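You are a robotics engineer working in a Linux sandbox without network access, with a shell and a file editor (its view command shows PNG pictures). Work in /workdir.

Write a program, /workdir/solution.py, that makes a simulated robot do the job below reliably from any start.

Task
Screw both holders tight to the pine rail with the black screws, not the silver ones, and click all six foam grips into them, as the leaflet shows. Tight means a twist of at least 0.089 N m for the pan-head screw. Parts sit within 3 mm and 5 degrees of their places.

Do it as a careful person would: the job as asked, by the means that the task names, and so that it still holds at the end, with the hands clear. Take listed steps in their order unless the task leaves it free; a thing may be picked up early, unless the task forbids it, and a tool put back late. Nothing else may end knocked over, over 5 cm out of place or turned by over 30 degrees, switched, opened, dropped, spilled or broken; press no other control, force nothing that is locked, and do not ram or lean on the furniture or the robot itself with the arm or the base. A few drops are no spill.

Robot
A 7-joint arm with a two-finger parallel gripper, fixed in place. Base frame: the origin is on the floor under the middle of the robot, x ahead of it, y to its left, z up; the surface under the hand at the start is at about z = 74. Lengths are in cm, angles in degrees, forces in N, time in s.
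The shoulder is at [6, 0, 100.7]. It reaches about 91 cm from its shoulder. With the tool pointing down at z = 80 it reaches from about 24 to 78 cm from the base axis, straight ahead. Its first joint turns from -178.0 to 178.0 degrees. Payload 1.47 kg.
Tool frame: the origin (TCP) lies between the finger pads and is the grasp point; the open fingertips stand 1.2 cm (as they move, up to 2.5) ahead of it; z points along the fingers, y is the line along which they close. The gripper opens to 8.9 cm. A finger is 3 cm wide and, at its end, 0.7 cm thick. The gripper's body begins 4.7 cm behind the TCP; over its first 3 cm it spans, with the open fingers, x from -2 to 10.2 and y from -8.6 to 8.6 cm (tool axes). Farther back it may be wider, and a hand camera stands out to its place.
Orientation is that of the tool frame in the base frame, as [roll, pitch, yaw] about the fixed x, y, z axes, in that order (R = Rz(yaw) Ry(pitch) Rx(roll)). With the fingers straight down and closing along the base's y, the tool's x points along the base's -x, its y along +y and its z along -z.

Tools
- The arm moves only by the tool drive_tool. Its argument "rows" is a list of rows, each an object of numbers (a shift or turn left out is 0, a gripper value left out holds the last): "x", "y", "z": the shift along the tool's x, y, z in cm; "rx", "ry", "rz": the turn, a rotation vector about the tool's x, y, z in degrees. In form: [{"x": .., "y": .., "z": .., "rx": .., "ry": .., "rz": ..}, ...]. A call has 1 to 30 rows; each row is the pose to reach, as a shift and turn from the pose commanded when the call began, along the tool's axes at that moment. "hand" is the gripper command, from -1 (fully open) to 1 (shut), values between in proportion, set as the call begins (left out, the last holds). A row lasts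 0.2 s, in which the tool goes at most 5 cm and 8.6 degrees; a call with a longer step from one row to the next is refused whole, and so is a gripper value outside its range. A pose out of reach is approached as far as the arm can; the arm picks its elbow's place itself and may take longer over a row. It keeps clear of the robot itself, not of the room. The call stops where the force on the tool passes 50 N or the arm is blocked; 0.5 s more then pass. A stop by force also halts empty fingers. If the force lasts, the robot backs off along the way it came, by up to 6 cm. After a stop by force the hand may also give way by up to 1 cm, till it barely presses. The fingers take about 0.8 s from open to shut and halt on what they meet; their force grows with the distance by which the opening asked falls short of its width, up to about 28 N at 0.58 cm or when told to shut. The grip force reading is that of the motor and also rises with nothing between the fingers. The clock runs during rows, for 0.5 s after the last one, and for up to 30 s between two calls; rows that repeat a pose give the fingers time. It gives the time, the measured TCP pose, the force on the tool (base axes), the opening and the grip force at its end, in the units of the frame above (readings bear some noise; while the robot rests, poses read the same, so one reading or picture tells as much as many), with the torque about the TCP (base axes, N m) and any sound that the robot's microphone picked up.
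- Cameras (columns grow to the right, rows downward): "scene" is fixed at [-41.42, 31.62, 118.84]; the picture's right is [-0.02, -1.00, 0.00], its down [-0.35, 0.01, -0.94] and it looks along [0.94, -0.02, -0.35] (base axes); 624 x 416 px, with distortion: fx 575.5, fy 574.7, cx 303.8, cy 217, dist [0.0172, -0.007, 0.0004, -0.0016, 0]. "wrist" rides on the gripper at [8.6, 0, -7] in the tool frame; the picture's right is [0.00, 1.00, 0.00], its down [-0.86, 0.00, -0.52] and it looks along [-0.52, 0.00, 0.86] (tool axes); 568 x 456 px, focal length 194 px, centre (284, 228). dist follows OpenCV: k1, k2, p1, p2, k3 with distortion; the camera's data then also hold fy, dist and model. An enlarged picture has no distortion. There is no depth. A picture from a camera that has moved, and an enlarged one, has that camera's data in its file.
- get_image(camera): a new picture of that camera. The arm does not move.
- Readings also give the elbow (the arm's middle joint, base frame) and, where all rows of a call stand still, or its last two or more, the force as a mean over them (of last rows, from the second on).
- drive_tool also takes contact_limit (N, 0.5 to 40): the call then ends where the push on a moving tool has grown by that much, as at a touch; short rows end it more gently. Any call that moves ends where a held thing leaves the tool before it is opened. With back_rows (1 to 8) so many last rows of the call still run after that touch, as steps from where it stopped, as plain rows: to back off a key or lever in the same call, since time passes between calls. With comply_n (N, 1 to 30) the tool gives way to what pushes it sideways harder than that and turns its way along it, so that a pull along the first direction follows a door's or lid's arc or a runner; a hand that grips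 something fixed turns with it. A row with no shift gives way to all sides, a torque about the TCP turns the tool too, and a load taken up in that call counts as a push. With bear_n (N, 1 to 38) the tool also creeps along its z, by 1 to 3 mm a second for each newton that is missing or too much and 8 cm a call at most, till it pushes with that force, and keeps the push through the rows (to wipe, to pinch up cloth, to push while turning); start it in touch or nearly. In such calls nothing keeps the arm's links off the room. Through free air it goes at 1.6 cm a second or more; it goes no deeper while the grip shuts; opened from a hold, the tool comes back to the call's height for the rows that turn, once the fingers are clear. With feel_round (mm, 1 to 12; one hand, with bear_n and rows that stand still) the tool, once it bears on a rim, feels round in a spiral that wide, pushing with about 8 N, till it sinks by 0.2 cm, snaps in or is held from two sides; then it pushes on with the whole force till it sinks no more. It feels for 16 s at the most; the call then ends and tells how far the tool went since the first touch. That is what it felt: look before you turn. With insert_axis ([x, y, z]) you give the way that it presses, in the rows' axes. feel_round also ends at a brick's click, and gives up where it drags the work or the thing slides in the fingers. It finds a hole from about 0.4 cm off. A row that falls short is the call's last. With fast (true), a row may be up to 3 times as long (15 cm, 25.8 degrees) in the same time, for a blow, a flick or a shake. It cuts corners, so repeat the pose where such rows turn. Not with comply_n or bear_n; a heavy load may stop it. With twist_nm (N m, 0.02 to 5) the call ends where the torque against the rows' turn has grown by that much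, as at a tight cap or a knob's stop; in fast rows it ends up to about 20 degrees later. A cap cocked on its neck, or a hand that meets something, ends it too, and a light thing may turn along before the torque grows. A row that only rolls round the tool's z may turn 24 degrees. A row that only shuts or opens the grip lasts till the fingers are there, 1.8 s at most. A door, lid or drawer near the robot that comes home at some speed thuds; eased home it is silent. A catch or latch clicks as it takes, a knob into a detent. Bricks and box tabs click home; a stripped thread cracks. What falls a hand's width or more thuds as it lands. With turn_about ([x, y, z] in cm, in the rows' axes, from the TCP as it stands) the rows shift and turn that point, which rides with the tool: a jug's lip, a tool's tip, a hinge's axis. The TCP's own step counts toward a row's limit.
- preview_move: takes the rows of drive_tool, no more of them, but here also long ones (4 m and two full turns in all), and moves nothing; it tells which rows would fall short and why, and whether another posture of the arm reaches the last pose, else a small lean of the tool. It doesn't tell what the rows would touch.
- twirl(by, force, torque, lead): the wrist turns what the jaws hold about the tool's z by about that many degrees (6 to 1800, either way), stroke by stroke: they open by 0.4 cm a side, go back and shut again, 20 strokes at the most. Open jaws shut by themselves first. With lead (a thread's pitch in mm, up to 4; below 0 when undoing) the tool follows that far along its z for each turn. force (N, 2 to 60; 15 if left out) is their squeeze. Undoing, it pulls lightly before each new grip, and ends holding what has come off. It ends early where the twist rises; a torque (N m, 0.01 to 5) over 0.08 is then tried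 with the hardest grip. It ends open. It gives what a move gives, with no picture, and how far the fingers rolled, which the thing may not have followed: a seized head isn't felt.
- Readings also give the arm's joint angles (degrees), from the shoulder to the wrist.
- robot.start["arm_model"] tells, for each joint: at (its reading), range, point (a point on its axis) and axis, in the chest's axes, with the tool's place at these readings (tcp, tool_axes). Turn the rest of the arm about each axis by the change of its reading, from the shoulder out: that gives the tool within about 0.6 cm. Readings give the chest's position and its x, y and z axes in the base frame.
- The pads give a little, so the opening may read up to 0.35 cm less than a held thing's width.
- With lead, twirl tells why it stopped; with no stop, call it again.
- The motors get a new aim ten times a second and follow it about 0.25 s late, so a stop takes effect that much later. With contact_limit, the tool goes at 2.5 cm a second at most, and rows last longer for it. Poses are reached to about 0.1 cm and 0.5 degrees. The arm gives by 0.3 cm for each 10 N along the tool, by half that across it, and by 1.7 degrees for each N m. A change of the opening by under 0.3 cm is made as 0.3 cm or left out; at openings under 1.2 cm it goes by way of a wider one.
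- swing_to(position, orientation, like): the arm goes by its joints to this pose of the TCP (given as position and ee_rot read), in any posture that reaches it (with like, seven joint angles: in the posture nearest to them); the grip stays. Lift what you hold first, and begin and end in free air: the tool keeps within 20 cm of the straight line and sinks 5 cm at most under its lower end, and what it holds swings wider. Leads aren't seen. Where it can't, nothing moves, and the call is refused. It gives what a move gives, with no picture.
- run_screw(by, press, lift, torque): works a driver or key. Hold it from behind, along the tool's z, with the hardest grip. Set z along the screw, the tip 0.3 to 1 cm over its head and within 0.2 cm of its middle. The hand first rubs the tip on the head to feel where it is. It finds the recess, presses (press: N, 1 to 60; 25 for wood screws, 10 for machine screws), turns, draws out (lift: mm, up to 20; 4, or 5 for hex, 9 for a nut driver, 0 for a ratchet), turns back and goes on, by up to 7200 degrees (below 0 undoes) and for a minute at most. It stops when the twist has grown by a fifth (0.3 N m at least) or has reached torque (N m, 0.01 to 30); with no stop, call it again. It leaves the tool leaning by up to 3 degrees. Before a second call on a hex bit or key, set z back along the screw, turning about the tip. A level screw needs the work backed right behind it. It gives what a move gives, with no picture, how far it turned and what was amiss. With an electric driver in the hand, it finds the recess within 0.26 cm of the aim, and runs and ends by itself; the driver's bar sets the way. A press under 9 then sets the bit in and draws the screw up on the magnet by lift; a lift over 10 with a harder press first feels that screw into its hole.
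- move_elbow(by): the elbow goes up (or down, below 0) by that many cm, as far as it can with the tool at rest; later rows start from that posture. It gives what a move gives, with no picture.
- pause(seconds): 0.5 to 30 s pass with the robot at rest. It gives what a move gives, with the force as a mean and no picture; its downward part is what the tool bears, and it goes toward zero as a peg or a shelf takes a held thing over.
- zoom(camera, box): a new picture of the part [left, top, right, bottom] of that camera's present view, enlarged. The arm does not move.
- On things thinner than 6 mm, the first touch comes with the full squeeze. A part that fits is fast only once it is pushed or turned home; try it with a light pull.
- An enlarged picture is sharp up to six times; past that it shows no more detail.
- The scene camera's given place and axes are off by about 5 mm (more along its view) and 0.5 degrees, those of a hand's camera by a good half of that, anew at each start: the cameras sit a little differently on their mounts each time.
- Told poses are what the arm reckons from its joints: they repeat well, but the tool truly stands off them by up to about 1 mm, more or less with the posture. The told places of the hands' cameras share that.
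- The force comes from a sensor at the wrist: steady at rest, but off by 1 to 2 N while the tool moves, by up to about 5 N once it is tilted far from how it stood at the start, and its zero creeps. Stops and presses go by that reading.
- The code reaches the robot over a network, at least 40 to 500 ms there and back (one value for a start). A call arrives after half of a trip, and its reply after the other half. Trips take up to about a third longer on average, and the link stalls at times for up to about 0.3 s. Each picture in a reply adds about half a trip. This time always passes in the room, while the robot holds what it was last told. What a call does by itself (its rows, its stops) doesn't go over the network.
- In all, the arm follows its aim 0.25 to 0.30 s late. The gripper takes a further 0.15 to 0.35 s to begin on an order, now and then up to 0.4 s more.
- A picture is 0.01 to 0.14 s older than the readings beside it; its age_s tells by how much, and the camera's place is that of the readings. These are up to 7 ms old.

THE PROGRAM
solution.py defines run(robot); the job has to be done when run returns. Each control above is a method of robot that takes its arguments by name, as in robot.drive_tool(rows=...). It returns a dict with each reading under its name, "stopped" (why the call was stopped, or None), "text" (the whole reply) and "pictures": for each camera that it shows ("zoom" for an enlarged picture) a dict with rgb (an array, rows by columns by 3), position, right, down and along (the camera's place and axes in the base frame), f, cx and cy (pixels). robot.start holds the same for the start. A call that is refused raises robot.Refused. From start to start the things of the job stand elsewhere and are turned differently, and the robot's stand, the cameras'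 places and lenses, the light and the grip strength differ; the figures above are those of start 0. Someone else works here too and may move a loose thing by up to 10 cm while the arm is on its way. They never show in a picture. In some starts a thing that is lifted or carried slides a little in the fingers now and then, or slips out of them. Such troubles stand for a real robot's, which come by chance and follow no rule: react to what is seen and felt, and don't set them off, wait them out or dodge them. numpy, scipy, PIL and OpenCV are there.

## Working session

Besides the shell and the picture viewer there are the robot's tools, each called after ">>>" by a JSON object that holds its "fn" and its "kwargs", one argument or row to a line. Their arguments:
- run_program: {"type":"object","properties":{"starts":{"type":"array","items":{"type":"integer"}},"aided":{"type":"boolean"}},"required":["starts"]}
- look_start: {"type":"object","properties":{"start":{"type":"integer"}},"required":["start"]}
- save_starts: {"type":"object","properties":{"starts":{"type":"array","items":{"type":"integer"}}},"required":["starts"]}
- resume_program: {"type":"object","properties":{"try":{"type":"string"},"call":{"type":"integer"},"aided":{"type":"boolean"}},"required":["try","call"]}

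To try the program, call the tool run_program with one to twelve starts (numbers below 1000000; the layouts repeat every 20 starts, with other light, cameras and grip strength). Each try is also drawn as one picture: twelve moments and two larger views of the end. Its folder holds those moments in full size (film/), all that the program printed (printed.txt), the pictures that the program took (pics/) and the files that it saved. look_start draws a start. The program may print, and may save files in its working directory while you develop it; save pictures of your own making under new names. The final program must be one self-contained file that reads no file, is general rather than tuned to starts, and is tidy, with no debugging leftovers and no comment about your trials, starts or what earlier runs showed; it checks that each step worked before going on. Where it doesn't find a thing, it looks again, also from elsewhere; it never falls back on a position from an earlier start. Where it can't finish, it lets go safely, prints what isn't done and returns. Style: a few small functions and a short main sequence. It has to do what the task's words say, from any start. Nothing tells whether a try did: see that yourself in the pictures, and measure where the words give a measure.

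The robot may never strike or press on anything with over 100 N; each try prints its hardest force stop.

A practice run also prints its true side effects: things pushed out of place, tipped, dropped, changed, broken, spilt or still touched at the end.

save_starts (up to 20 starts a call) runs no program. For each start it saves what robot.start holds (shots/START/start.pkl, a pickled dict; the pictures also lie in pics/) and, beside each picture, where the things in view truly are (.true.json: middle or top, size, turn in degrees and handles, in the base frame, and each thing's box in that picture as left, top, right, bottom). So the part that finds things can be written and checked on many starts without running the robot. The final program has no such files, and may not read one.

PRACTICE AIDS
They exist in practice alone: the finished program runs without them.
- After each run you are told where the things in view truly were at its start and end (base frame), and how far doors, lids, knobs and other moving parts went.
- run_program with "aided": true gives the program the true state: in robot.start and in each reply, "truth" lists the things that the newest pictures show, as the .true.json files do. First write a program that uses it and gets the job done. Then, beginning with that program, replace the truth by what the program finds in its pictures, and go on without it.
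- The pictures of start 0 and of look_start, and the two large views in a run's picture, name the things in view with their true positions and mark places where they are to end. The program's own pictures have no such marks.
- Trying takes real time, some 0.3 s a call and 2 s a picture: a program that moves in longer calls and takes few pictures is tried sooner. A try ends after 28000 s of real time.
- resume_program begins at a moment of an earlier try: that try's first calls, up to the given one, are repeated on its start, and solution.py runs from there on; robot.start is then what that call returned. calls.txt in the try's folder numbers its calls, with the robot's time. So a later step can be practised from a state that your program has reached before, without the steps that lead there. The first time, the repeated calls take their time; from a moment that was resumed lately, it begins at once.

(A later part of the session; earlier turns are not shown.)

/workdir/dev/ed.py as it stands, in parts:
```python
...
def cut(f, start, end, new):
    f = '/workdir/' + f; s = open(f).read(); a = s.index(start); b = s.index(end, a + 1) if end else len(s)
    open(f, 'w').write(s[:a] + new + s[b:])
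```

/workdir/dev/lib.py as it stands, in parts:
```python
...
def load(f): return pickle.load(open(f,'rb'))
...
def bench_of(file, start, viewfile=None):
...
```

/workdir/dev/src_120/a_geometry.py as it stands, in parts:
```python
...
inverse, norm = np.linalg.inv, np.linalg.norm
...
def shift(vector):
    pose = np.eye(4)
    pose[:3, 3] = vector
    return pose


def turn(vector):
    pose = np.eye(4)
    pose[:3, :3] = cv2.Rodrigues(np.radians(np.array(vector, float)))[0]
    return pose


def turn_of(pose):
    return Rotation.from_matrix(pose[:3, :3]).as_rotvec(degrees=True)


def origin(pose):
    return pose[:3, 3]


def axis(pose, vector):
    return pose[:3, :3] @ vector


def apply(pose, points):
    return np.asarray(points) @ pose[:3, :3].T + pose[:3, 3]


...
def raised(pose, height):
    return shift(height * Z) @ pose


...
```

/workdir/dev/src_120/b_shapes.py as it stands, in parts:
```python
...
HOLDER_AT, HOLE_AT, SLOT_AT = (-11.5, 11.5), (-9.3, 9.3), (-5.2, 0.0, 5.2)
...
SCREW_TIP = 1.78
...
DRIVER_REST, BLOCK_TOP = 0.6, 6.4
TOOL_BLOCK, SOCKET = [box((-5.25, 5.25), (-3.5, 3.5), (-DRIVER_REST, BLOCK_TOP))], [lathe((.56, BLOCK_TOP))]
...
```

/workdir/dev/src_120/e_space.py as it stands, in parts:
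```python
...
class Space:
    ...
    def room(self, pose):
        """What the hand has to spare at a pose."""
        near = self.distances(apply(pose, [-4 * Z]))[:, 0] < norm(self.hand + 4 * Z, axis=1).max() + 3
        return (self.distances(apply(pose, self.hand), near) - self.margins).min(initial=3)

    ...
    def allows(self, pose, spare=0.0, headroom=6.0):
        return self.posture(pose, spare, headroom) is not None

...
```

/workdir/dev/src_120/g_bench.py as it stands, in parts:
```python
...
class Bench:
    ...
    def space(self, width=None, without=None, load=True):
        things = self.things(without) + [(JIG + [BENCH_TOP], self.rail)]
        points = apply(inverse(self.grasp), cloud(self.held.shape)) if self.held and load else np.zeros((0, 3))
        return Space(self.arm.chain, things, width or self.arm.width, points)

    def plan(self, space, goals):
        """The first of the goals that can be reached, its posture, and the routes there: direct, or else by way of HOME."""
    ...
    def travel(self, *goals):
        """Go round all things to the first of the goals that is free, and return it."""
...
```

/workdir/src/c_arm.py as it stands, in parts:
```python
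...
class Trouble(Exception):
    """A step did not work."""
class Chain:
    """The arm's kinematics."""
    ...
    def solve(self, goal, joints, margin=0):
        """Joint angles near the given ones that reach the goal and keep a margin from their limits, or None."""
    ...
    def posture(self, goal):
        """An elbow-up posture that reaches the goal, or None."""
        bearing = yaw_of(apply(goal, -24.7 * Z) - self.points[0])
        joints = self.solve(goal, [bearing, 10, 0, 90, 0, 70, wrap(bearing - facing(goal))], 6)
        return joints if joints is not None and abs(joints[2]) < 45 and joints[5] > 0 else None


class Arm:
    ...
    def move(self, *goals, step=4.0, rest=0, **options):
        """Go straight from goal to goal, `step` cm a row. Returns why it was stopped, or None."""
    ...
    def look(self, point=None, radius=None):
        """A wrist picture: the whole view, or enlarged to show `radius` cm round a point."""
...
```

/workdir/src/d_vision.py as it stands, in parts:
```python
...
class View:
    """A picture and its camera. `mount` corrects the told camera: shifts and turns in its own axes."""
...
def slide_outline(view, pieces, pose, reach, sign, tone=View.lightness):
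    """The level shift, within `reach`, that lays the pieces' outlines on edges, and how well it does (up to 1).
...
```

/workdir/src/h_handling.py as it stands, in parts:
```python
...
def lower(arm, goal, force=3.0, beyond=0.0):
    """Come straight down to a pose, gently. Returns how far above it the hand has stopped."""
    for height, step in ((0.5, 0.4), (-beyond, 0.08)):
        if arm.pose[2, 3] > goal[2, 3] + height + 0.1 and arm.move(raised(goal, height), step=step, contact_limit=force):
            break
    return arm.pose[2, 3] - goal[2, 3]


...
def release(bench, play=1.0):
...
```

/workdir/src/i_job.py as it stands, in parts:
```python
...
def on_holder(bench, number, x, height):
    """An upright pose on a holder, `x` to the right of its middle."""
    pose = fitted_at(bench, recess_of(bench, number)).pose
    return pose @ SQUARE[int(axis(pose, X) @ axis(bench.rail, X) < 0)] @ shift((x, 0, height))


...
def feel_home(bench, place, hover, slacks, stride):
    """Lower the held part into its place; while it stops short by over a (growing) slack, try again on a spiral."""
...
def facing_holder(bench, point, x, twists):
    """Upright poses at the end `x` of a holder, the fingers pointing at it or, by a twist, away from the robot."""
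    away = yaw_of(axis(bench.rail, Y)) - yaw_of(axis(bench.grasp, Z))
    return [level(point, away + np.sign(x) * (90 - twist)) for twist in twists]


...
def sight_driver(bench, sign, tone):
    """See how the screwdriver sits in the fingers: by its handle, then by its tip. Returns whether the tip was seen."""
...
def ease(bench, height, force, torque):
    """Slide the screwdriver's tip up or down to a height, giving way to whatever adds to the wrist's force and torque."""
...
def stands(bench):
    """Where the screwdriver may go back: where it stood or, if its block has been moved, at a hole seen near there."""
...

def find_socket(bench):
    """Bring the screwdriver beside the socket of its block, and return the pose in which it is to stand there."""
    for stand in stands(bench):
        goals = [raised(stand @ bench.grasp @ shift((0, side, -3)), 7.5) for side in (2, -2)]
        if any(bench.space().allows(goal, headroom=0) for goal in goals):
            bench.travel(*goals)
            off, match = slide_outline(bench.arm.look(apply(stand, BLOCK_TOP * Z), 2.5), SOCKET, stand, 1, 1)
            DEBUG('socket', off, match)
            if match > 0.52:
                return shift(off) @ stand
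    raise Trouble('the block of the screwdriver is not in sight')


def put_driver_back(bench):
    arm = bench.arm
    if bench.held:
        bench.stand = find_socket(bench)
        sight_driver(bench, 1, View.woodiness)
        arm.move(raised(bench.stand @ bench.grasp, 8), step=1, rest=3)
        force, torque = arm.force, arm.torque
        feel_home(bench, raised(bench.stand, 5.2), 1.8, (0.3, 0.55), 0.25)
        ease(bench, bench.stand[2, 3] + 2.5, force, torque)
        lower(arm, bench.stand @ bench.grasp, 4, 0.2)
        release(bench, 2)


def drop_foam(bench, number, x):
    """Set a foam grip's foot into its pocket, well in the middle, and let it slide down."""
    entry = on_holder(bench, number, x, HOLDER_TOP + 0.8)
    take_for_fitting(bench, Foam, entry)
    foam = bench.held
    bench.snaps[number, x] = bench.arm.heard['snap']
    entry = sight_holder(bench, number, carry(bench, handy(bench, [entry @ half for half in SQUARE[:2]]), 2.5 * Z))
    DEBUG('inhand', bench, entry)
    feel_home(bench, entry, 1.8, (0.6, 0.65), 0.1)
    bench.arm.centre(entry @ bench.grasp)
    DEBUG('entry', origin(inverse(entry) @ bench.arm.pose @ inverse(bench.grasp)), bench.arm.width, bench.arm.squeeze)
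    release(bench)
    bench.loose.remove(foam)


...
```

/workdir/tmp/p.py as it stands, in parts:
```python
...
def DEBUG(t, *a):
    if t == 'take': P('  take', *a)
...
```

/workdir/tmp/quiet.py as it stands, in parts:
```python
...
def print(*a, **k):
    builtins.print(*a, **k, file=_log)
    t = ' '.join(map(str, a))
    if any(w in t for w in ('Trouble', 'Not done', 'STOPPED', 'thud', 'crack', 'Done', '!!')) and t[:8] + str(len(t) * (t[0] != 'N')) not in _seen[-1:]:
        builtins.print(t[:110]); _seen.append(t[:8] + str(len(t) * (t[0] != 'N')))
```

```bash
cd /workdir && cat dev/lib.py; cat dev/fuzz.py | head -120
```

```text
import sys, glob, pickle, time
for f in sorted(glob.glob('/workdir/src/*.py')): exec(compile(open(f).read(), f, 'exec'))
np.set_printoptions(precision=2, suppress=True, linewidth=170)
def load(f): return pickle.load(open(f,'rb'))
def oldview(f, mount=np.zeros(6)):
    d=load(f); T=np.eye(4); T[:3,:3]=d['R']; T[:3,3]=d['p']
    return View(d['pic'],np.array(mount),T,d['rep']['gripper_width'])
def mont(ims, cols, out, scale=1):
    w=max(i.shape[1] for i in ims); h=max(i.shape[0] for i in ims)
    M=np.zeros((h*((len(ims)+cols-1)//cols),w*cols,3),np.uint8)
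    for k,i in enumerate(ims):
        if i.ndim==2: i=np.dstack([i]*3)
        M[k//cols*h:k//cols*h+i.shape[0],k%cols*w:k%cols*w+i.shape[1]]=np.clip(i,0,255)
    if scale!=1: M=cv2.resize(M,None,fx=scale,fy=scale,interpolation=cv2.INTER_AREA)
    cv2.imwrite(out,M[...,::-1])
def draw(view, *items, gamma=.6):
    im=np.ascontiguousarray((255*(view.rgb/255.)**gamma).astype(np.uint8))
    for k,(shape,pose) in enumerate(items):
        _,px,n=outline(view,shape,pose,np.ones(im.shape[:2],np.uint8))
        for p in np.round(px).astype(int):
            if 0<=p[0]<im.shape[1] and 0<=p[1]<im.shape[0]: im[p[1],p[0]]=[(255,0,0),(0,255,0),(0,128,255)][k%3]
    return im
M1=np.array([-0.098, 0.058, 0.422, 0.371, -0.016, 0.299])
def view(f):
    d=load(f); v=View(d['picture'],np.zeros(6),d['tool'],d['width']); v.eye=d['eye']; v.axes=d['axes']; return v
def truths(s):
    T=list(load(f'/workdir/surv/{s}/truth.pkl').values())
    tr=[t for t in T if t['name']=='rack top rail'][0]
    R=level([*tr['centre'][:2],74],tr['yaw'])
    if axis(R,Y)@origin(R)<0: R=R@turn(180*Z)
    return R,T
def rect(v,pose,hx,hy,s,g=1,gamma=.6):
    G=grid(pose,hx,hy,1/s); im=np.ascontiguousarray((255*(sample(v.rgb,v.pixels(G))/255.)**gamma).astype(np.uint8)[::-1]); o=im.copy(); h,w=im.shape[:2]
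    for x in np.arange(-(hx//g)*g,hx,g): c=int(round(w//2+x*s)); o[:,c]=(0,255,255) if x else (255,0,0); cv2.putText(o,'%g'%x,(c+2,10),0,.35,(255,255,0))
    for y in np.arange(-(hy//g)*g,hy,g): c=min(h-1,int(round(h//2-y*s))); o[c]=(0,255,255) if y else (255,0,0); cv2.putText(o,'%g'%y,(2,c-2),0,.35,(255,255,0))
    return cv2.addWeighted(im,.6,o,.4,0)
SCORES=[]
import types
def DEBUG(*a): pass
def bench_of(file, start, viewfile=None):
    s = load(file); s = s[3] if isinstance(s, tuple) else s
    st = dict(load(f'/workdir/shots/{start % 20}/start.pkl')); st.update(s['st'])
    b = Bench(Arm(types.SimpleNamespace(start=st, Refused=KeyboardInterrupt))); b.arm.mount = s['mount']; vars(b).update(s['d'])
    for k in ('loose', 'fitted'):
        for n, v in s[k]:
            p = globals()[n](v['pose']); vars(p).update(v); getattr(b, k).append(p)
    b.held = None if s['held'] is None else b.loose[s['held']]
    if viewfile:
        v = view(viewfile); b.arm.pose, b.arm.width = v.tool, v.width; b.arm.joints = b.arm.chain.posture(v.tool)
    return b
# planning fuzz without vision: fuzz.py first last [kind]
exec(open('/workdir/dev/lib.py').read())
import traceback, io
def latest(s):
    runs=[r for r in sorted(glob.glob('/workdir/runs/[01]*_start*')) if int(r.split('start')[-1])%20==s and glob.glob(r+'/stage[6-9][0-9].pkl')]
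    return sorted(glob.glob(runs[-1]+'/stage[6-9][0-9].pkl'))[0]
def follow(s, poses, hand=None, **o):
    for p in poses:
        q = s.chain.posture(p)
        if q is None or abs(q[6] - s.joints[6]) > 150: q = s.chain.solve(p, s.joints)
        if q is None:
            q = s.wide.solve(p, s.joints)
            if q is None: s.notes.append("SHORT " + sys._getframe(2).f_code.co_name); return None
        s.pose, s.joints = p, q
    if hand is not None: s.width = (1 - hand) * 8.87 / 2
    s.squeeze = 20
def swing(s, g, q):
    q = s.chain.solve(g, q)
    if q is not None: s.pose, s.joints = g, q
Arm.follow, Arm.swing, Arm.look = follow, swing, lambda s, *a: 1
Bench.fit = lambda s, *a: 1
def settle(b, p):
    up = axis(inverse(p.pose), Z); mid = apply(p.pose, p.middle)
    if isinstance(p, Screw):
        r = p.rests[1] if up[2] < -.8 else p.rests[2] if up[2] > .98 else p.rests[0]
        pose = turn(yaw_of(axis(p.pose, Z)) * Z) @ r
    else:
        k = abs(up).argmax(); a = axis(p.pose, np.eye(3)[k] * np.sign(up[k])); c = np.cross(a, Z)
        pose = turn(c / (norm(c) + 1e-9) * np.degrees(np.arcsin(min(norm(c), 1)))) @ p.pose
    p.pose = shift(mid - apply(pose, p.middle)) @ pose
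    p.pose = raised(p.pose, b.floor(p) - apply(p.pose, cloud(p.shape))[:, 2].min())
def inspect(s, p): settle(s, p); s.two_views(p); return abs(abs(p.pose[2, :3] @ p.rests[0][2, :3]) - 1) < .1 if NEW else abs(p.pose[2, 2] - p.rests[0][2, 2]) < .1
NEW = 0
Bench.inspect = inspect
def check_grip(b): b.arm.width = b.span
def single_out(*a): pass
def slide_outline(*a): return np.zeros(3), 1
def press(arm, free, sound, force, depth, give): arm.move(raised(arm.pose, -1 if sound == 'click' else 0)); arm.heard[sound] += 1; arm.torque = arm.torque + Z
def ease(b, h, *a): b.arm.move(raised(b.arm.pose, h - (b.arm.pose @ inverse(b.grasp))[2, 3]))
def lower(arm, goal, *a): arm.move(goal); return 0
def look_over(b): b.travel(*b.viewpoints(apply(b.rail, (36, 12, 0)), 41))
def nearest(b, kind, place): return b.target
_take = take
def take(b, p): b.takes += 1; return _take(b, p)
def setup(seed, kinds):
    rng = np.random.default_rng(seed); s = seed % 20
    b = bench_of(latest(s), s); a = b.arm; a.notes = []; a.wide = Chain(a.robot.start); a.wide.limits[0, 3] = 25; b.takes = 0
    b.snaps, b.efforts, b.mistakes = {}, {}, []
    a.pose = b.rail @ HOME; a.joints = a.chain.posture(a.pose)
    kind = kinds[rng.integers(len(kinds))]
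    of = lambda k: [p for p in b.loose if type(p) is k]
    if kind is not Holder:
        for p, x in zip(of(Holder), HOLDER_AT): p.shape = SUNK_HOLDER; count_as_fitted(b, p, b.rail @ shift((x, 0, SEAT)))
    if kind is Foam:
        for p in of(Screw): b.loose.remove(p)
    p = b.target = of(kind)[rng.integers(len(of(kind)))]
    o = origin(inverse(b.rail) @ p.pose); n = int(rng.integers(2)); k = rng.integers(len(p.rests))
    for _ in range(500):
        ends = [o, np.array([rng.uniform(-25, 22), -14, 0]), np.array([HOLDER_AT[n], 0, 0])]; i = rng.integers(2)
        pt = ends[i] + (ends[i + 1] - ends[i]) * rng.choice([0, rng.uniform()]) + rng.uniform(0, 10) * heading(rng.uniform(0, 360))
        p.pose = b.rail @ level(pt, rng.uniform(0, 360)) @ p.rests[k] @ turn(180 * X * (kind is Foam and rng.integers(2))); settle(b, p)
        pts = apply(p.pose, cloud(p.shape)); loc = apply(inverse(b.rail), pts)
        if Space(a.chain, b.things(p) + [(JIG, b.rail)], 1).distances(pts).min() > -.01 and (loc.min(0) > (-56, -25, -9)).all() and (loc.max(0) < (50, 20, 99)).all() and norm(origin(p.pose)[:2]) < 86 and apply(inverse(b.leaflet), pts)[:, 2].min() > 0: break
    step = {Holder: (seat_holder, n), Screw: (start_screw, n, HOLE_AT[rng.integers(2)]), Foam: (fit_foam, n, SLOT_AT[rng.integers(3)])}[kind]
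    return b, step, f'{seed} {kind.__name__} rest{k} at {origin(inverse(b.rail) @ p.pose).round()} r {norm(origin(p.pose)[:2]):.0f}'
LIMIT = 4
def short_attempt(b, step, *d):
    global range
    import builtins
    range = lambda *a: builtins.range(LIMIT) if a == (12,) else builtins.range(*a)
    return attempt(b, step, *d)
def fuzz(seed, kinds):
    b, step, text = setup(seed, kinds); where = []
    _i = Trouble.__init__
    def init(s, *a): where.append('/'.join(f.name for f in traceback.extract_stack()[-5:-1] if f.name not in ('plan', 'travel', 'attempt', 'fuzz'))); Exception.__init__(s, *a)
    Trouble.__init__ = init; t = time.process_time()
    with contextlib.redirect_stdout(io.StringIO()): ok = attempt(b, *step) if not LIMIT else short_attempt(b, *step)
    if where or b.takes > 2 or b.arm.notes: print('ok  ' if ok else 'FAIL', text, 'takes', b.takes, 'cpu', round(time.process_time() - t), dict(Counter(where)), set(b.arm.notes) or '', flush=True)
if __name__ == '__main__':
    for seed in range(int(sys.argv[1]), int(sys.argv[2])) if ',' not in sys.argv[1] else map(int, sys.argv[1].strip(',').split(',')): fuzz(seed, [Holder, Foam, Foam, Screw, Screw])
```

```bash
cd /workdir && ls runs/128_start213/stage*; grep STAGE runs/128_start213/log.txt runs/128_start213/printed.txt | head -30; ls runs/127_start213/pics | tail -12; cat runs/127_start213/pics/578_zoom.json | head -40
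```

```text
runs/128_start213/stage1015.pkl
runs/128_start213/stage1016.pkl
runs/128_start213/stage103.pkl
runs/128_start213/stage136.pkl
runs/128_start213/stage169.pkl
runs/128_start213/stage218.pkl
runs/128_start213/stage406.pkl
runs/128_start213/stage462.pkl
runs/128_start213/stage501.pkl
runs/128_start213/stage525.pkl
runs/128_start213/stage549.pkl
runs/128_start213/stage576.pkl
runs/128_start213/stage600.pkl
runs/128_start213/stage667.pkl
runs/128_start213/stage72.pkl
runs/128_start213/stage728.pkl
runs/128_start213/stage781.pkl
runs/128_start213/stage875.pkl
runs/128_start213/stage958.pkl
runs/128_start213/log.txt:STAGE look_over call 72 time 79.6 cpu 5
runs/128_start213/log.txt:STAGE clear_jig call 72 time 79.6 cpu 5
runs/128_start213/log.txt:STAGE seat_holder 0 call 103 time 129.4 cpu 5
runs/128_start213/log.txt:STAGE seat_holder 1 call 136 time 175.6 cpu 6
runs/128_start213/log.txt:STAGE start_screw 0 -9.3 call 169 time 228.3 cpu 8
runs/128_start213/log.txt:STAGE start_screw 0 9.3 call 218 time 315.4 cpu 14
runs/128_start213/log.txt:STAGE start_screw 1 -9.3 call 406 time 600.0 cpu 32
runs/128_start213/log.txt:STAGE start_screw 1 9.3 call 462 time 701.3 cpu 36
runs/128_start213/log.txt:STAGE drive_screw 0 -9.3 call 501 time 782.0 cpu 36
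runs/128_start213/log.txt:STAGE drive_screw 0 9.3 call 525 time 830.5 cpu 37
runs/128_start213/log.txt:STAGE drive_screw 1 -9.3 call 549 time 880.2 cpu 37
runs/128_start213/log.txt:STAGE drive_screw 1 9.3 call 576 time 934.1 cpu 37
runs/128_start213/log.txt:STAGE put_driver_back call 600 time 980.8 cpu 38
runs/128_start213/log.txt:STAGE fit_foam 0 -5.2 call 667 time 1108.3 cpu 39
runs/128_start213/log.txt:STAGE fit_foam 0 0.0 call 728 time 1218.7 cpu 41
runs/128_start213/log.txt:STAGE fit_foam 0 5.2 call 781 time 1321.3 cpu 43
runs/128_start213/log.txt:STAGE fit_foam 1 -5.2 call 875 time 1477.1 cpu 45
runs/128_start213/log.txt:STAGE fit_foam 1 0.0 call 958 time 1620.3 cpu 48
runs/128_start213/log.txt:STAGE fit_foam 1 5.2 call 1015 time 1733.3 cpu 50
runs/128_start213/log.txt:STAGE secure_foams call 1016 time 1739.1 cpu 50
556_zoom.json
556_zoom.png
557_zoom.json
557_zoom.png
578_zoom.json
578_zoom.png
580_zoom.json
580_zoom.png
582_zoom.json
582_zoom.png
583_zoom.json
583_zoom.png
{"position": [55.96, 9.12, 101.34], "right": [-0.909, 0.4168, -0.0074], "down": [0.0882, 0.2097, 0.9738], "along": [0.4074, 0.8844, -0.2273], "f": 262.8, "cx": 286.7, "cy": 191.4, "age_s": 0.048}
```

```bash
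cd /workdir && cat > tmp/t213.py <<'EOF'
exec(open('/workdir/dev/lib.py').read())
import json
b = bench_of('/workdir/runs/128_start213/stage576.pkl', 213)
a = b.arm
print('stand', origin(inverse(b.rail) @ b.stand), origin(b.stand), norm(origin(b.stand)[:2]))
print('grasp', origin(b.grasp), turn_of(b.grasp), np.degrees(np.arccos(-b.grasp[2,2])))
for n in (552,554,556,578,580,582):
    try:
        j = json.load(open(f'/workdir/runs/127_start213/pics/{n}_zoom.json')); print(n, j['position'], j['along'])
    except Exception as e: print(n, 'none')
g0 = b.grasp.copy()
a.width = 4.1
for slide, tilt in itertools.product((0, 0.5, 1, 1.5, 2, 2.5, 3), (0, -3, 3)):
    b.grasp = shift(slide * Z) @ g0 @ turn(tilt * Y)
    x = 9.3
    places = facing_holder(b, origin(on_holder(b, 1, x, SCREW_TIP)), x, (70,))
    a.pose = raised(places[0], 2) @ b.grasp; a.joints = a.chain.posture(a.pose)
    goals = [raised(b.stand @ b.grasp @ shift((0, side, -3)), 7.5) for side in (2, -2)]
    sp = b.space()
    print(slide, tilt, 'allows', [sp.allows(g, headroom=0) for g in goals], 'plan', b.plan(sp, goals) is not None, 'room', [round(sp.room(g),2) for g in goals], 'z', a.pose[2,3].round(1), goals[0][2,3].round(1), sp.posture(goals[0]))
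EOF
python tmp/t213.py
```

```text
stand [37.24 10.01  0.6 ] [85.91 15.9  74.55] 87.37265525151827
grasp [-0.04 -0.62 18.47] [-100.64  100.42   41.74] 45.341582339098174
552 [42.96, 22.37, 101.44] [0.8828, 0.4042, -0.2393]
554 [42.92, 22.33, 101.33] [0.8808, 0.4125, -0.2323]
556 [40.63, 28.58, 97.65] [0.8831, 0.4125, -0.2235]
578 [55.96, 9.12, 101.34] [0.4074, 0.8844, -0.2273]
580 [55.72, 8.8, 102.87] [0.4045, 0.8591, -0.3136]
582 [61.95, 6.37, 99.46] [0.4, 0.856, -0.3275]
0 0 allows [True, True] plan True room [np.float64(3.0), np.float64(3.0)] z 99.7 102.6 [   3.08   36.41   12.64   77.84  -16.87   21.61 -169.  ]
0 -3 allows [True, True] plan True room [np.float64(2.99), np.float64(3.0)] z 99.7 102.5 [   4.79   35.25    9.64   81.57  -15.57   15.61 -169.  ]
0 3 allows [False, False] plan False room [np.float64(3.0), np.float64(3.0)] z 99.7 102.7 None
0.5 0 allows [False, True] plan True room [np.float64(3.0), np.float64(3.0)] z 100.2 103.1 None
0.5 -3 allows [True, True] plan True room [np.float64(2.99), np.float64(3.0)] z 100.2 103.0 [   4.5    35.02   10.09   81.15  -15.73   16.31 -169.  ]
0.5 3 allows [False, False] plan False room [np.float64(3.0), np.float64(3.0)] z 100.2 103.2 None
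1 0 allows [False, True] plan True room [np.float64(3.0), np.float64(3.0)] z 100.7 103.6 None
1 -3 allows [True, True] plan True room [np.float64(2.99), np.float64(3.0)] z 100.7 103.5 [   4.21   34.8    10.54   80.72  -15.89   17.02 -169.  ]
1 3 allows [False, False] plan False room [np.float64(3.0), np.float64(3.0)] z 100.7 103.7 None
1.5 0 allows [False, True] plan True room [np.float64(3.0), np.float64(3.0)] z 101.2 104.1 None
1.5 -3 allows [True, True] plan True room [np.float64(2.99), np.float64(3.0)] z 101.2 104.0 [   3.92   34.59   11.     80.27  -16.05   17.73 -169.  ]
1.5 3 allows [False, False] plan False room [np.float64(3.0), np.float64(3.0)] z 101.2 104.2 None
2 0 allows [False, True] plan True room [np.float64(3.0), np.float64(3.0)] z 101.7 104.6 None
2 -3 allows [True, True] plan True room [np.float64(2.99), np.float64(3.0)] z 101.7 104.5 [   3.65   34.39   11.45   79.8   -16.18   18.45 -169.  ]
2 3 allows [False, False] plan False room [np.float64(3.0), np.float64(3.0)] z 101.7 104.7 None
2.5 0 allows [False, False] plan False room [np.float64(3.0), np.float64(3.0)] z 102.2 105.1 None
2.5 -3 allows [True, True] plan True room [np.float64(2.99), np.float64(3.0)] z 102.2 105.0 [   3.36   34.21   11.92   79.31  -16.35   19.18 -169.  ]
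2.5 3 allows [False, False] plan False room [np.float64(3.0), np.float64(3.0)] z 102.2 105.2 None
3 0 allows [False, False] plan False room [np.float64(3.0), np.float64(3.0)] z 102.7 105.6 None
3 -3 allows [True, True] plan True room [np.float64(2.99), np.float64(3.0)] z 102.7 105.5 [   3.06   34.05   12.4    78.8   -16.52   19.91 -169.  ]
3 3 allows [False, False] plan False room [np.float64(3.0), np.float64(3.0)] z 102.7 105.7 None
```

```bash
cd /workdir && cat > tmp/tall.py <<'EOF'
exec(open('/workdir/dev/lib.py').read())
def stage_of(s):
    for r in sorted(glob.glob('/workdir/runs/1*_start*'))[::-1]:
        if int(r.split('start')[-1]) % 20 == s:
            try: L = open(r + '/log.txt').read()
            except: continue
            m = re.findall(r'STAGE drive_screw 1 9.3 call (\d+)', L)
            if m: return f'{r}/stage{m[0]}.pkl'
for s in range(int(sys.argv[1]), int(sys.argv[2])):
    f = stage_of(s)
    b = bench_of(f, s); a = b.arm
    if b.held is None: print(s, 'no held'); continue
    g0 = b.grasp.copy(); a.width = 4.1
    res = Counter(); holes = Counter()
    for slide, tilt in itertools.product((0, 1.5, 3), (0, -4, 4, -8, 8, -14, 14)):
        b.grasp = shift(slide * Z) @ g0 @ turn(tilt * Y)
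        sp = b.space(); sp2 = b.space(4.7, load=False)
        for n, x in itertools.product((0, 1), HOLE_AT):
            places = facing_holder(b, origin(on_holder(b, n, x, SCREW_TIP)), x, (70, 80, 60, 90, 50))
            ok = [p for p in places if sp2.allows(p @ b.grasp, -0.1, 3) and sp.allows(shift(axis(b.rail, (-4 * np.sign(x), -4.5, 5))) @ p @ b.grasp, 0, 0)]
            if not ok: holes[(n, x, tilt)] += 1
        first = None
        for yaw in (0, 8, -8, 16, -16, 24, -24):
            st = b.stand @ turn(yaw * Z)
            if any(sp.allows(raised(st @ b.grasp @ shift((0, side, -3)), 7.5), headroom=0) for side in (2, -2)): first = yaw; break
        if first != 0: res[(tilt, first)] += 1
    print(s, f.split('/')[3], 'stand', origin(inverse(b.rail) @ b.stand)[:2].round(), 'r', round(norm(origin(b.stand)[:2])), 'lean', round(np.degrees(np.arccos(-g0[2,2]))), 'h', g0[2,3].round(1), dict(res), dict(holes), flush=True)
EOF
nproc; for k in 0 5 10 15; do python tmp/tall.py $k $((k+5)) > tmp/o$k.txt 2>&1 & done; wait; cat tmp/o0.txt tmp/o5.txt tmp/o10.txt tmp/o15.txt
```

```text
2
0 116_start80 stand [40.  2.] r 89 lean 48 h 18.1 {(-14, -8): 1} {}
1 116_start81 stand [30. 13.] r 86 lean 37 h 19.5 {(14, None): 3, (8, 8): 1} {}
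2 116_start82 stand [36.  8.] r 81 lean 43 h 19.0 {} {}
3 121_start83 stand [34.  7.] r 78 lean 48 h 18.1 {} {}
4 116_start84 stand [32. 14.] r 82 lean 42 h 18.5 {(8, 8): 3, (-14, 8): 3, (14, 8): 3, (4, 8): 2} {}
5 116_start85 stand [34.  7.] r 82 lean 49 h 18.0 {} {}
6 116_start86 stand [36. -1.] r 78 lean 49 h 18.1 {} {}
7 116_start87 stand [36.  8.] r 91 lean 42 h 19.0 {(8, None): 3, (14, None): 3, (4, None): 2} {}
8 116_start88 stand [36.  1.] r 72 lean 50 h 18.0 {} {}
9 121_start89 stand [35.  4.] r 76 lean 48 h 18.1 {} {}
10 128_start210 stand [34.  6.] r 81 lean 53 h 18.1 {} {}
11 121_start91 stand [42. -2.] r 92 lean 46 h 19.1 {(8, None): 3, (14, None): 3} {}
12 121_start92 stand [36. -0.] r 75 lean 42 h 18.4 {} {}
13 128_start213 stand [37. 10.] r 87 lean 45 h 18.5 {(4, 8): 3, (8, 8): 3, (-14, 16): 1, (14, 8): 2, (-14, 8): 2, (0, 8): 1, (14, 16): 1} {}
14 121_start94 stand [38.  8.] r 88 lean 49 h 18.0 {(-14, 8): 3} {}
15 121_start95 stand [35. -6.] r 80 lean 47 h 18.1 {} {}
16 121_start96 stand [39.  9.] r 94 lean 53 h 18.0 {(-14, -8): 1, (14, None): 3, (8, None): 1} {}
17 121_start97 stand [39.  9.] r 80 lean 49 h 17.9 {} {}
18 116_start78 stand [38. -2.] r 79 lean 49 h 18.2 {} {}
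19 121_start99 stand [38.  3.] r 85 lean 48 h 18.1 {} {}
```

```bash
cd /workdir && cat > tmp/leans.py <<'EOF'
exec(open('/workdir/dev/lib.py').read())
for r in sorted(glob.glob('/workdir/runs/1*_start*')):
    try: L = open(r + '/log.txt').read()
    except: continue
    m = re.findall(r'STAGE drive_screw \S+ \S+ call (\d+)', L)
    if len(m) == 4:
        g = [load(f'{r}/stage{k}.pkl')['d']['grasp'] for k in m]
        print(r.split('/')[-1], [f"{np.degrees(np.arccos(-x[2,2])):.0f}/{x[2,3]:.1f}" for x in g])
EOF
python tmp/leans.py | tr -d "'," | column -c 200
```

```text
bash: column: command not found
```

```bash
cd /workdir && python tmp/leans.py | tr -d "',[]" | sed 's/_start/_/' | paste - - - 
```

```text
110_66 47/18.1 47/18.0 48/18.0 48/18.0	110_67 47/18.1 47/18.2 48/18.1 47/18.1	110_68 47/18.0 47/18.0 48/17.9 48/18.0
110_70 47/18.1 47/18.0 47/18.0 46/18.1	110_71 46/18.0 48/18.2 48/18.2 49/18.1	110_72 47/18.0 47/17.9 47/18.0 47/18.0
110_73 46/18.1 46/18.0 47/18.1 47/18.1	110_74 46/18.1 46/18.2 47/18.2 47/18.2	110_75 43/18.7 44/18.6 44/18.7 45/18.5
116_78 47/18.1 48/18.1 48/18.1 49/18.2	116_79 47/18.1 47/18.0 47/18.1 48/18.1	116_80 46/18.1 47/18.1 48/18.1 48/18.1
116_81 47/18.1 45/18.6 44/19.1 37/19.5	116_82 45/18.8 42/19.0 42/19.0 43/19.0	116_83 46/18.1 46/18.1 47/18.2 47/18.2
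116_84 47/18.0 43/18.5 43/18.6 42/18.5	116_85 47/18.0 47/18.0 48/17.9 49/18.0	116_86 46/18.0 47/18.0 48/18.0 49/18.1
116_87 41/18.8 42/18.8 42/18.8 42/19.0	116_88 47/18.0 48/18.1 49/18.1 50/18.0	121_83 47/18.1 47/18.1 48/18.1 48/18.1
121_89 47/18.1 47/18.1 47/18.1 48/18.1	121_90 46/18.0 47/18.2 48/18.2 48/18.2	121_91 46/18.1 45/18.5 45/19.2 46/19.1
121_92 47/18.1 47/18.0 44/18.2 42/18.4	121_93 44/18.2 44/18.2 44/18.2 44/18.4	121_94 47/18.1 48/17.9 48/18.1 49/18.0
121_95 46/18.1 47/18.0 47/18.1 47/18.1	121_96 52/18.1 53/18.1 52/18.0 53/18.0	121_97 46/18.0 47/18.0 48/17.9 49/17.9
121_99 47/18.1 48/18.0 48/18.1 48/18.1	128_210 46/18.0 51/18.2 52/18.1 53/18.1	128_213 44/18.6 44/18.5 45/18.5 45/18.5
```

```bash
cd /workdir && cp -r src dev/src_128 && cat dev/ed.py && python - <<'EOF'
p='/workdir/src/i_job.py'
s=open(p).read()
old=s[s.index("def find_socket(bench):"):s.index("def put_driver_back(bench):")]
new='''def approach_socket(bench, stand):
    """Bring the screwdriver beside a socket. Returns its pose there, turned and tilted as far as the arm's reach needs."""
    space = bench.space()
    for tilt, yaw, side in itertools.product((0, 3, 6), (0, 8, -8, 16, -16), (2, -2)):
        pose = stand @ turn(yaw * Z) @ turn(-tilt * axis(bench.grasp, Y))
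        goal = raised(pose @ bench.grasp @ shift((0, side, -3)), 7.5)
        if space.allows(goal, headroom=0):
            bench.travel(goal)
            return pose
    return None


def find_socket(bench):
    """Look for the socket of the screwdriver's block, and return the pose in which the screwdriver is to go into it."""
    for stand in stands(bench):
        pose = approach_socket(bench, stand)
        if pose is not None:
            off, match = slide_outline(bench.arm.look(apply(stand, BLOCK_TOP * Z), 2.5), SOCKET, stand, 1, 1)
            DEBUG('socket', off, match, turn_of(inverse(stand) @ pose))
            if match > 0.52:
                bench.stand = shift(off) @ stand
                return shift(off) @ pose
    raise Trouble('the block of the screwdriver is not in sight')


'''
s=s.replace(old,new)
old=s[s.index("def put_driver_back(bench):"):s.index("def drop_foam(")]
new='''def put_driver_back(bench):
    arm = bench.arm
    if bench.held:
        place = find_socket(bench)
        sight_driver(bench, 1, View.woodiness)
        arm.move(raised(place @ bench.grasp, 8), step=1, rest=3)
        force, torque = arm.force, arm.torque
        feel_home(bench, raised(place, 5.2), 1.8, (0.3, 0.55), 0.25)
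        ease(bench, place[2, 3] + 2.5, force, torque)
        lower(arm, place @ bench.grasp, 4, 0.2)
        release(bench, 2)


'''
s=s.replace(old,new)
open(p,'w').write(s)
EOF
python - <<'EOF'
s=open('/workdir/tmp/tall.py').read()
s=s.replace("""        for yaw in (0, 8, -8, 16, -16, 24, -24):
            st = b.stand @ turn(yaw * Z)
            if any(sp.allows(raised(st @ b.grasp @ shift((0, side, -3)), 7.5), headroom=0) for side in (2, -2)): first = yaw; break
        if first != 0: res[(tilt, first)] += 1""","""        places = facing_holder(b, origin(on_holder(b, 1, 9.3, SCREW_TIP)), 9.3, (70, 80, 60, 90, 50))
        pl = [p for h in (15, 9, 3) for p in places if sp2.allows(p @ b.grasp, -0.1, h)][0]
        a.pose = raised(pl, 2) @ b.grasp; a.joints = a.chain.posture(a.pose)
        for t, yaw, side in itertools.product((0, 3, 6), (0, 8, -8, 16, -16), (2, -2)):
            st = b.stand @ turn(yaw * Z) @ turn(-t * axis(b.grasp, Y))
            goal = raised(st @ b.grasp @ shift((0, side, -3)), 7.5)
            if sp.allows(goal, headroom=0):
                first = (t, yaw, 'ok' if b.plan(sp, [goal]) else 'NOWAY', 'ok' if wide.solve(raised(st @ b.grasp, 8), sp.posture(goal)) is not None else 'SHORT'); break
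        if first != (0, 0, 'ok', 'ok'): res[(round(np.degrees(np.arccos(-b.grasp[2,2]))), first)] += 1""")
s=s.replace("g0 = b.grasp.copy();","wide = Chain(a.robot.start); wide.limits[0, 3] = 27; g0 = b.grasp.copy(); g0 = g0 @ turn((np.degrees(np.arccos(-g0[2,2])) - 46) * Y); g0[2,3] = 18;")
s=s.replace("(0, -4, 4, -8, 8, -14, 14)","(0, -5, 4, -10, 8, 13)")
s=s.replace("for n, x in itertools.product((0, 1), HOLE_AT):","for n, x in ():")
open('/workdir/tmp/tall.py','w').write(s)
EOF
for k in 0 10; do python tmp/tall.py $k $((k+10)) > tmp/o$k.txt 2>&1 & done; wait; cat tmp/o0.txt tmp/o10.txt | tr -d "'" | sed 's/, ok, ok//g'
```

```text
def sub(f, *pairs):
    f = '/workdir/' + f; s = open(f).read()
    for a, b in zip(pairs[::2], pairs[1::2]):
        assert a in s, (f, a)
        s = s.replace(a, b)
    open(f, 'w').write(s)
def cut(f, start, end, new):
    f = '/workdir/' + f; s = open(f).read(); a = s.index(start); b = s.index(end, a + 1) if end else len(s)
    open(f, 'w').write(s[:a] + new + s[b:])
0 116_start80 stand [40.  2.] r 89 lean 46 h 18.0 {(33, (0, 0, ok, SHORT)): 2, (33, (3, 0)): 1} {}
1 116_start81 stand [30. 13.] r 86 lean 46 h 18.0 {} {}
2 116_start82 stand [36.  8.] r 81 lean 46 h 18.0 {} {}
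3 121_start83 stand [34.  7.] r 78 lean 46 h 18.0 {} {}
4 116_start84 stand [32. 14.] r 82 lean 46 h 18.0 {(56, (0, 8)): 3, (33, (0, 8)): 3, (38, (0, 8)): 2} {}
5 116_start85 stand [34.  7.] r 82 lean 46 h 18.0 {} {}
6 116_start86 stand [36. -1.] r 78 lean 46 h 18.0 {} {}
7 116_start87 stand [36.  8.] r 91 lean 46 h 18.0 {(38, (0, 0, ok, SHORT)): 2, (33, (3, 0, ok, SHORT)): 3, (38, (3, 0)): 1} {}
8 116_start88 stand [36.  1.] r 72 lean 46 h 18.0 {} {}
9 121_start89 stand [35.  4.] r 76 lean 46 h 18.0 {} {}
10 128_start210 stand [34.  6.] r 81 lean 46 h 18.0 {} {}
11 121_start91 stand [42. -2.] r 92 lean 46 h 18.0 {(38, (0, 0, ok, SHORT)): 1, (33, (3, 0, ok, SHORT)): 1, (42, (0, 0, ok, SHORT)): 2, (38, (3, 0)): 2, (33, (6, 0)): 2} {}
12 121_start92 stand [36. -0.] r 75 lean 46 h 18.0 {} {}
13 128_start213 stand [37. 10.] r 87 lean 46 h 18.0 {(42, (0, 8)): 3, (38, (0, 8)): 3, (33, (0, 8)): 3} {}
14 121_start94 stand [38.  8.] r 88 lean 46 h 18.0 {(33, (0, 0, ok, SHORT)): 1} {}
15 121_start95 stand [35. -6.] r 80 lean 46 h 18.0 {} {}
16 121_start96 stand [39.  9.] r 94 lean 46 h 18.0 {(46, (0, 0, ok, SHORT)): 3, (42, (3, 0)): 1, (38, (3, 0, ok, SHORT)): 2, (33, (6, 0, ok, SHORT)): 3, (42, (3, 0, ok, SHORT)): 2, (38, (6, 0)): 1} {}
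17 121_start97 stand [39.  9.] r 80 lean 46 h 18.0 {} {}
18 116_start78 stand [38. -2.] r 79 lean 46 h 18.0 {} {}
19 121_start99 stand [38.  3.] r 85 lean 46 h 18.0 {} {}
```

```bash
cd /workdir && python - <<'EOF'
exec(open('dev/ed.py').read())
cut('src/i_job.py', "def approach_socket(", "def find_socket(", '''def approach_socket(bench, stand):
    """Bring the screwdriver beside a socket. Returns its pose there, turned and tilted as far as the arm's reach needs."""
    space = bench.space()
    for tilt, yaw, side in itertools.product((0, 2, 4, 6, 9), (0, 8, -8, 16, -16), (2, -2)):
        pose = stand @ turn(yaw * Z) @ turn(-tilt * axis(bench.grasp, Y))
        over = raised(pose @ bench.grasp, 7.5)
        joints = space.posture(over @ shift((0, side, -3)))
        if joints is not None and bench.arm.chain.solve(over, joints) is not None:
            bench.travel(over @ shift((0, side, -3)))
            return pose
    return None


''')
s=open('/workdir/tmp/tall.py').read()
s=s.replace("(0, 3, 6)","(0, 2, 4, 6, 9)").replace("if sp.allows(goal, headroom=0):","if sp.allows(goal, headroom=0) and a.chain.solve(raised(st @ b.grasp, 7.5), sp.posture(goal)) is not None:")
s=s.replace("range(int(sys.argv[1]), int(sys.argv[2]))","map(int, sys.argv[1:])")
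open('/workdir/tmp/tall.py','w').write(s)
EOF
python tmp/tall.py 0 7 11 > tmp/o0.txt & python tmp/tall.py 13 14 16 > tmp/o10.txt; wait;  cat tmp/o0.txt tmp/o10.txt | tr -d "'" | sed 's/, ok, ok//g'; grep STAGE runs/121_start96/log.txt | sed -n 8,14p;  grep STAGE runs/116_start87/log.txt | sed -n 8,14p
```

```text
0 116_start80 stand [40.  2.] r 89 lean 46 h 18.0 {(33, (2, 0)): 3} {}
7 116_start87 stand [36.  8.] r 91 lean 46 h 18.0 {(38, (2, 0)): 2, (33, (4, 0)): 1, (33, (4, -8)): 2, (42, (0, -8)): 1, (38, (2, -8)): 1} {}
11 121_start91 stand [42. -2.] r 92 lean 46 h 18.0 {(42, (0, 8)): 2, (38, (2, 8)): 2, (33, (4, 8)): 1, (33, (6, 0)): 2, (42, (2, 0)): 1, (38, (4, 0)): 1} {}
13 128_start213 stand [37. 10.] r 87 lean 46 h 18.0 {(42, (0, 8)): 3, (38, (0, 8)): 3, (33, (0, 8)): 3} {}
14 121_start94 stand [38.  8.] r 88 lean 46 h 18.0 {(33, (2, 0)): 1} {}
16 121_start96 stand [39.  9.] r 94 lean 46 h 18.0 {(46, (2, 0)): 3, (42, (4, 0)): 3, (38, (6, 0)): 3, (33, (9, 0)): 3} {}
STAGE start_screw 1 9.3 call 321 time 501.3 cpu 23
STAGE drive_screw 0 -9.3 call 361 time 581.9 cpu 23
STAGE drive_screw 0 9.3 call 385 time 629.4 cpu 24
STAGE drive_screw 1 -9.3 call 444 time 758.5 cpu 25
STAGE drive_screw 1 9.3 call 467 time 799.0 cpu 25
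STAGE put_driver_back call 488 time 844.1 cpu 25
STAGE fit_foam 0 -5.2 call 541 time 948.6 cpu 30
STAGE start_screw 1 9.3 call 288 time 453.0 cpu 26
STAGE drive_screw 0 -9.3 call 354 time 580.4 cpu 28
STAGE drive_screw 0 9.3 call 380 time 631.9 cpu 28
STAGE drive_screw 1 -9.3 call 403 time 670.7 cpu 28
STAGE drive_screw 1 9.3 call 426 time 709.3 cpu 29
STAGE put_driver_back call 447 time 742.5 cpu 29
STAGE fit_foam 0 -5.2 call 523 time 888.9 cpu 35
```

```bash
cd /workdir && cat tmp/quiet.py; grep -h -A1 "^  touch" runs/1[12]*_start*/log.txt | head -20; grep -c "not tight" runs/1[12]*_start*/log.txt | grep -v ":0"; grep -B12 -A3 "not tight" runs/128_start210/log.txt | head -60
```

```text
import builtins, io
_log = open('log.txt', 'w', buffering=1); _seen = []
def print(*a, **k):
    builtins.print(*a, **k, file=_log)
    t = ' '.join(map(str, a))
    if any(w in t for w in ('Trouble', 'Not done', 'STOPPED', 'thud', 'crack', 'Done', '!!')) and t[:8] + str(len(t) * (t[0] != 'N')) not in _seen[-1:]:
        builtins.print(t[:110]); _seen.append(t[:8] + str(len(t) * (t[0] != 'N')))
  touch 0.1 [ 0.03 -0.03  0.1 ]
  pressing 0 0.0 [-0.06 -0.15  0.24] [ 0.13 -0.15  0.07]
--
  touch 0.18 [0.12 0.01 0.19]
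  pressing 0 0.0 [0.04 0.27 0.55] [ 0.08 -0.02 -0.04]
--
  touch 0.19 [-0.11  0.04  0.19]
  pressing 0 0.0 [-0.24  0.16  0.8 ] [ 0.14 -0.12  0.06]
--
  touch 0.06 [-0.07  0.04  0.06]
  pressing 0 0.0 [0.   0.13 0.15] [ 0.04 -0.04 -0.04]
--
  touch -0.11 [-0.01 -0.07 -0.11]
  pressing 0 0.0 [-0.17 -0.11 -0.22] [0.03 0.   0.04]
--
  touch -0.25 [ 0.01 -0.03 -0.25]
  pressing 0 0.0 [ 0.19 -0.26  0.32] [ 0.04 -0.02  0.07]
--
  touch -0.08 [ 0.03  0.02 -0.08]
  pressing 0 0.0 [-0.29  0.13  0.11] [0.02 0.06 0.05]
runs/110_start76/log.txt:2
runs/116_start87/log.txt:1
runs/128_start210/log.txt:1
  pressing 9 -1.56 [ 0.07 -2.87 18.15] [-0.36  0.   -0.04]
  pressing 10 -1.69 [-3.31  2.65 21.98] [0.74 0.49 0.01]
  press -1.19 [-3.31  2.65 21.98] -0.02
  ease 1.17 [-3.31  2.65 21.98] -0.06
  ease 1.15 [-1.83  2.74 17.35] -0.08
  ease 1.17 [-1.15  2.5  13.06] -0.07
  ease 1.2 [-0.95  2.07  9.11] -0.05
  ease 1.19 [0.04 0.33 4.75] -0.05
  ease 0.97 [-0.08 -0.02  0.03] -0.02
  ease 0.7 [-0.14 -0.02 -0.22] -0.03
  ease 0.39 [-0.17 -0.05 -0.15] -0.04
  ease 0.12 [ 0.02 -0.06 -0.03] -0.03
  !! not tight
  fit 948 screwd H 0.65 [-0.91  0.15 -0.29] [ 0.  3. -0.] err [-0.11  0.02 -0.21] tilt 4 yaw -70
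  tip0950 [-0.22 -0.32] 0.7
  fit 952 holder 1 0.76 [-0. -0.  0.] [0. 0. 0.] err [-0.02 -0.33 -0.06] tilt 0 yaw -0
```

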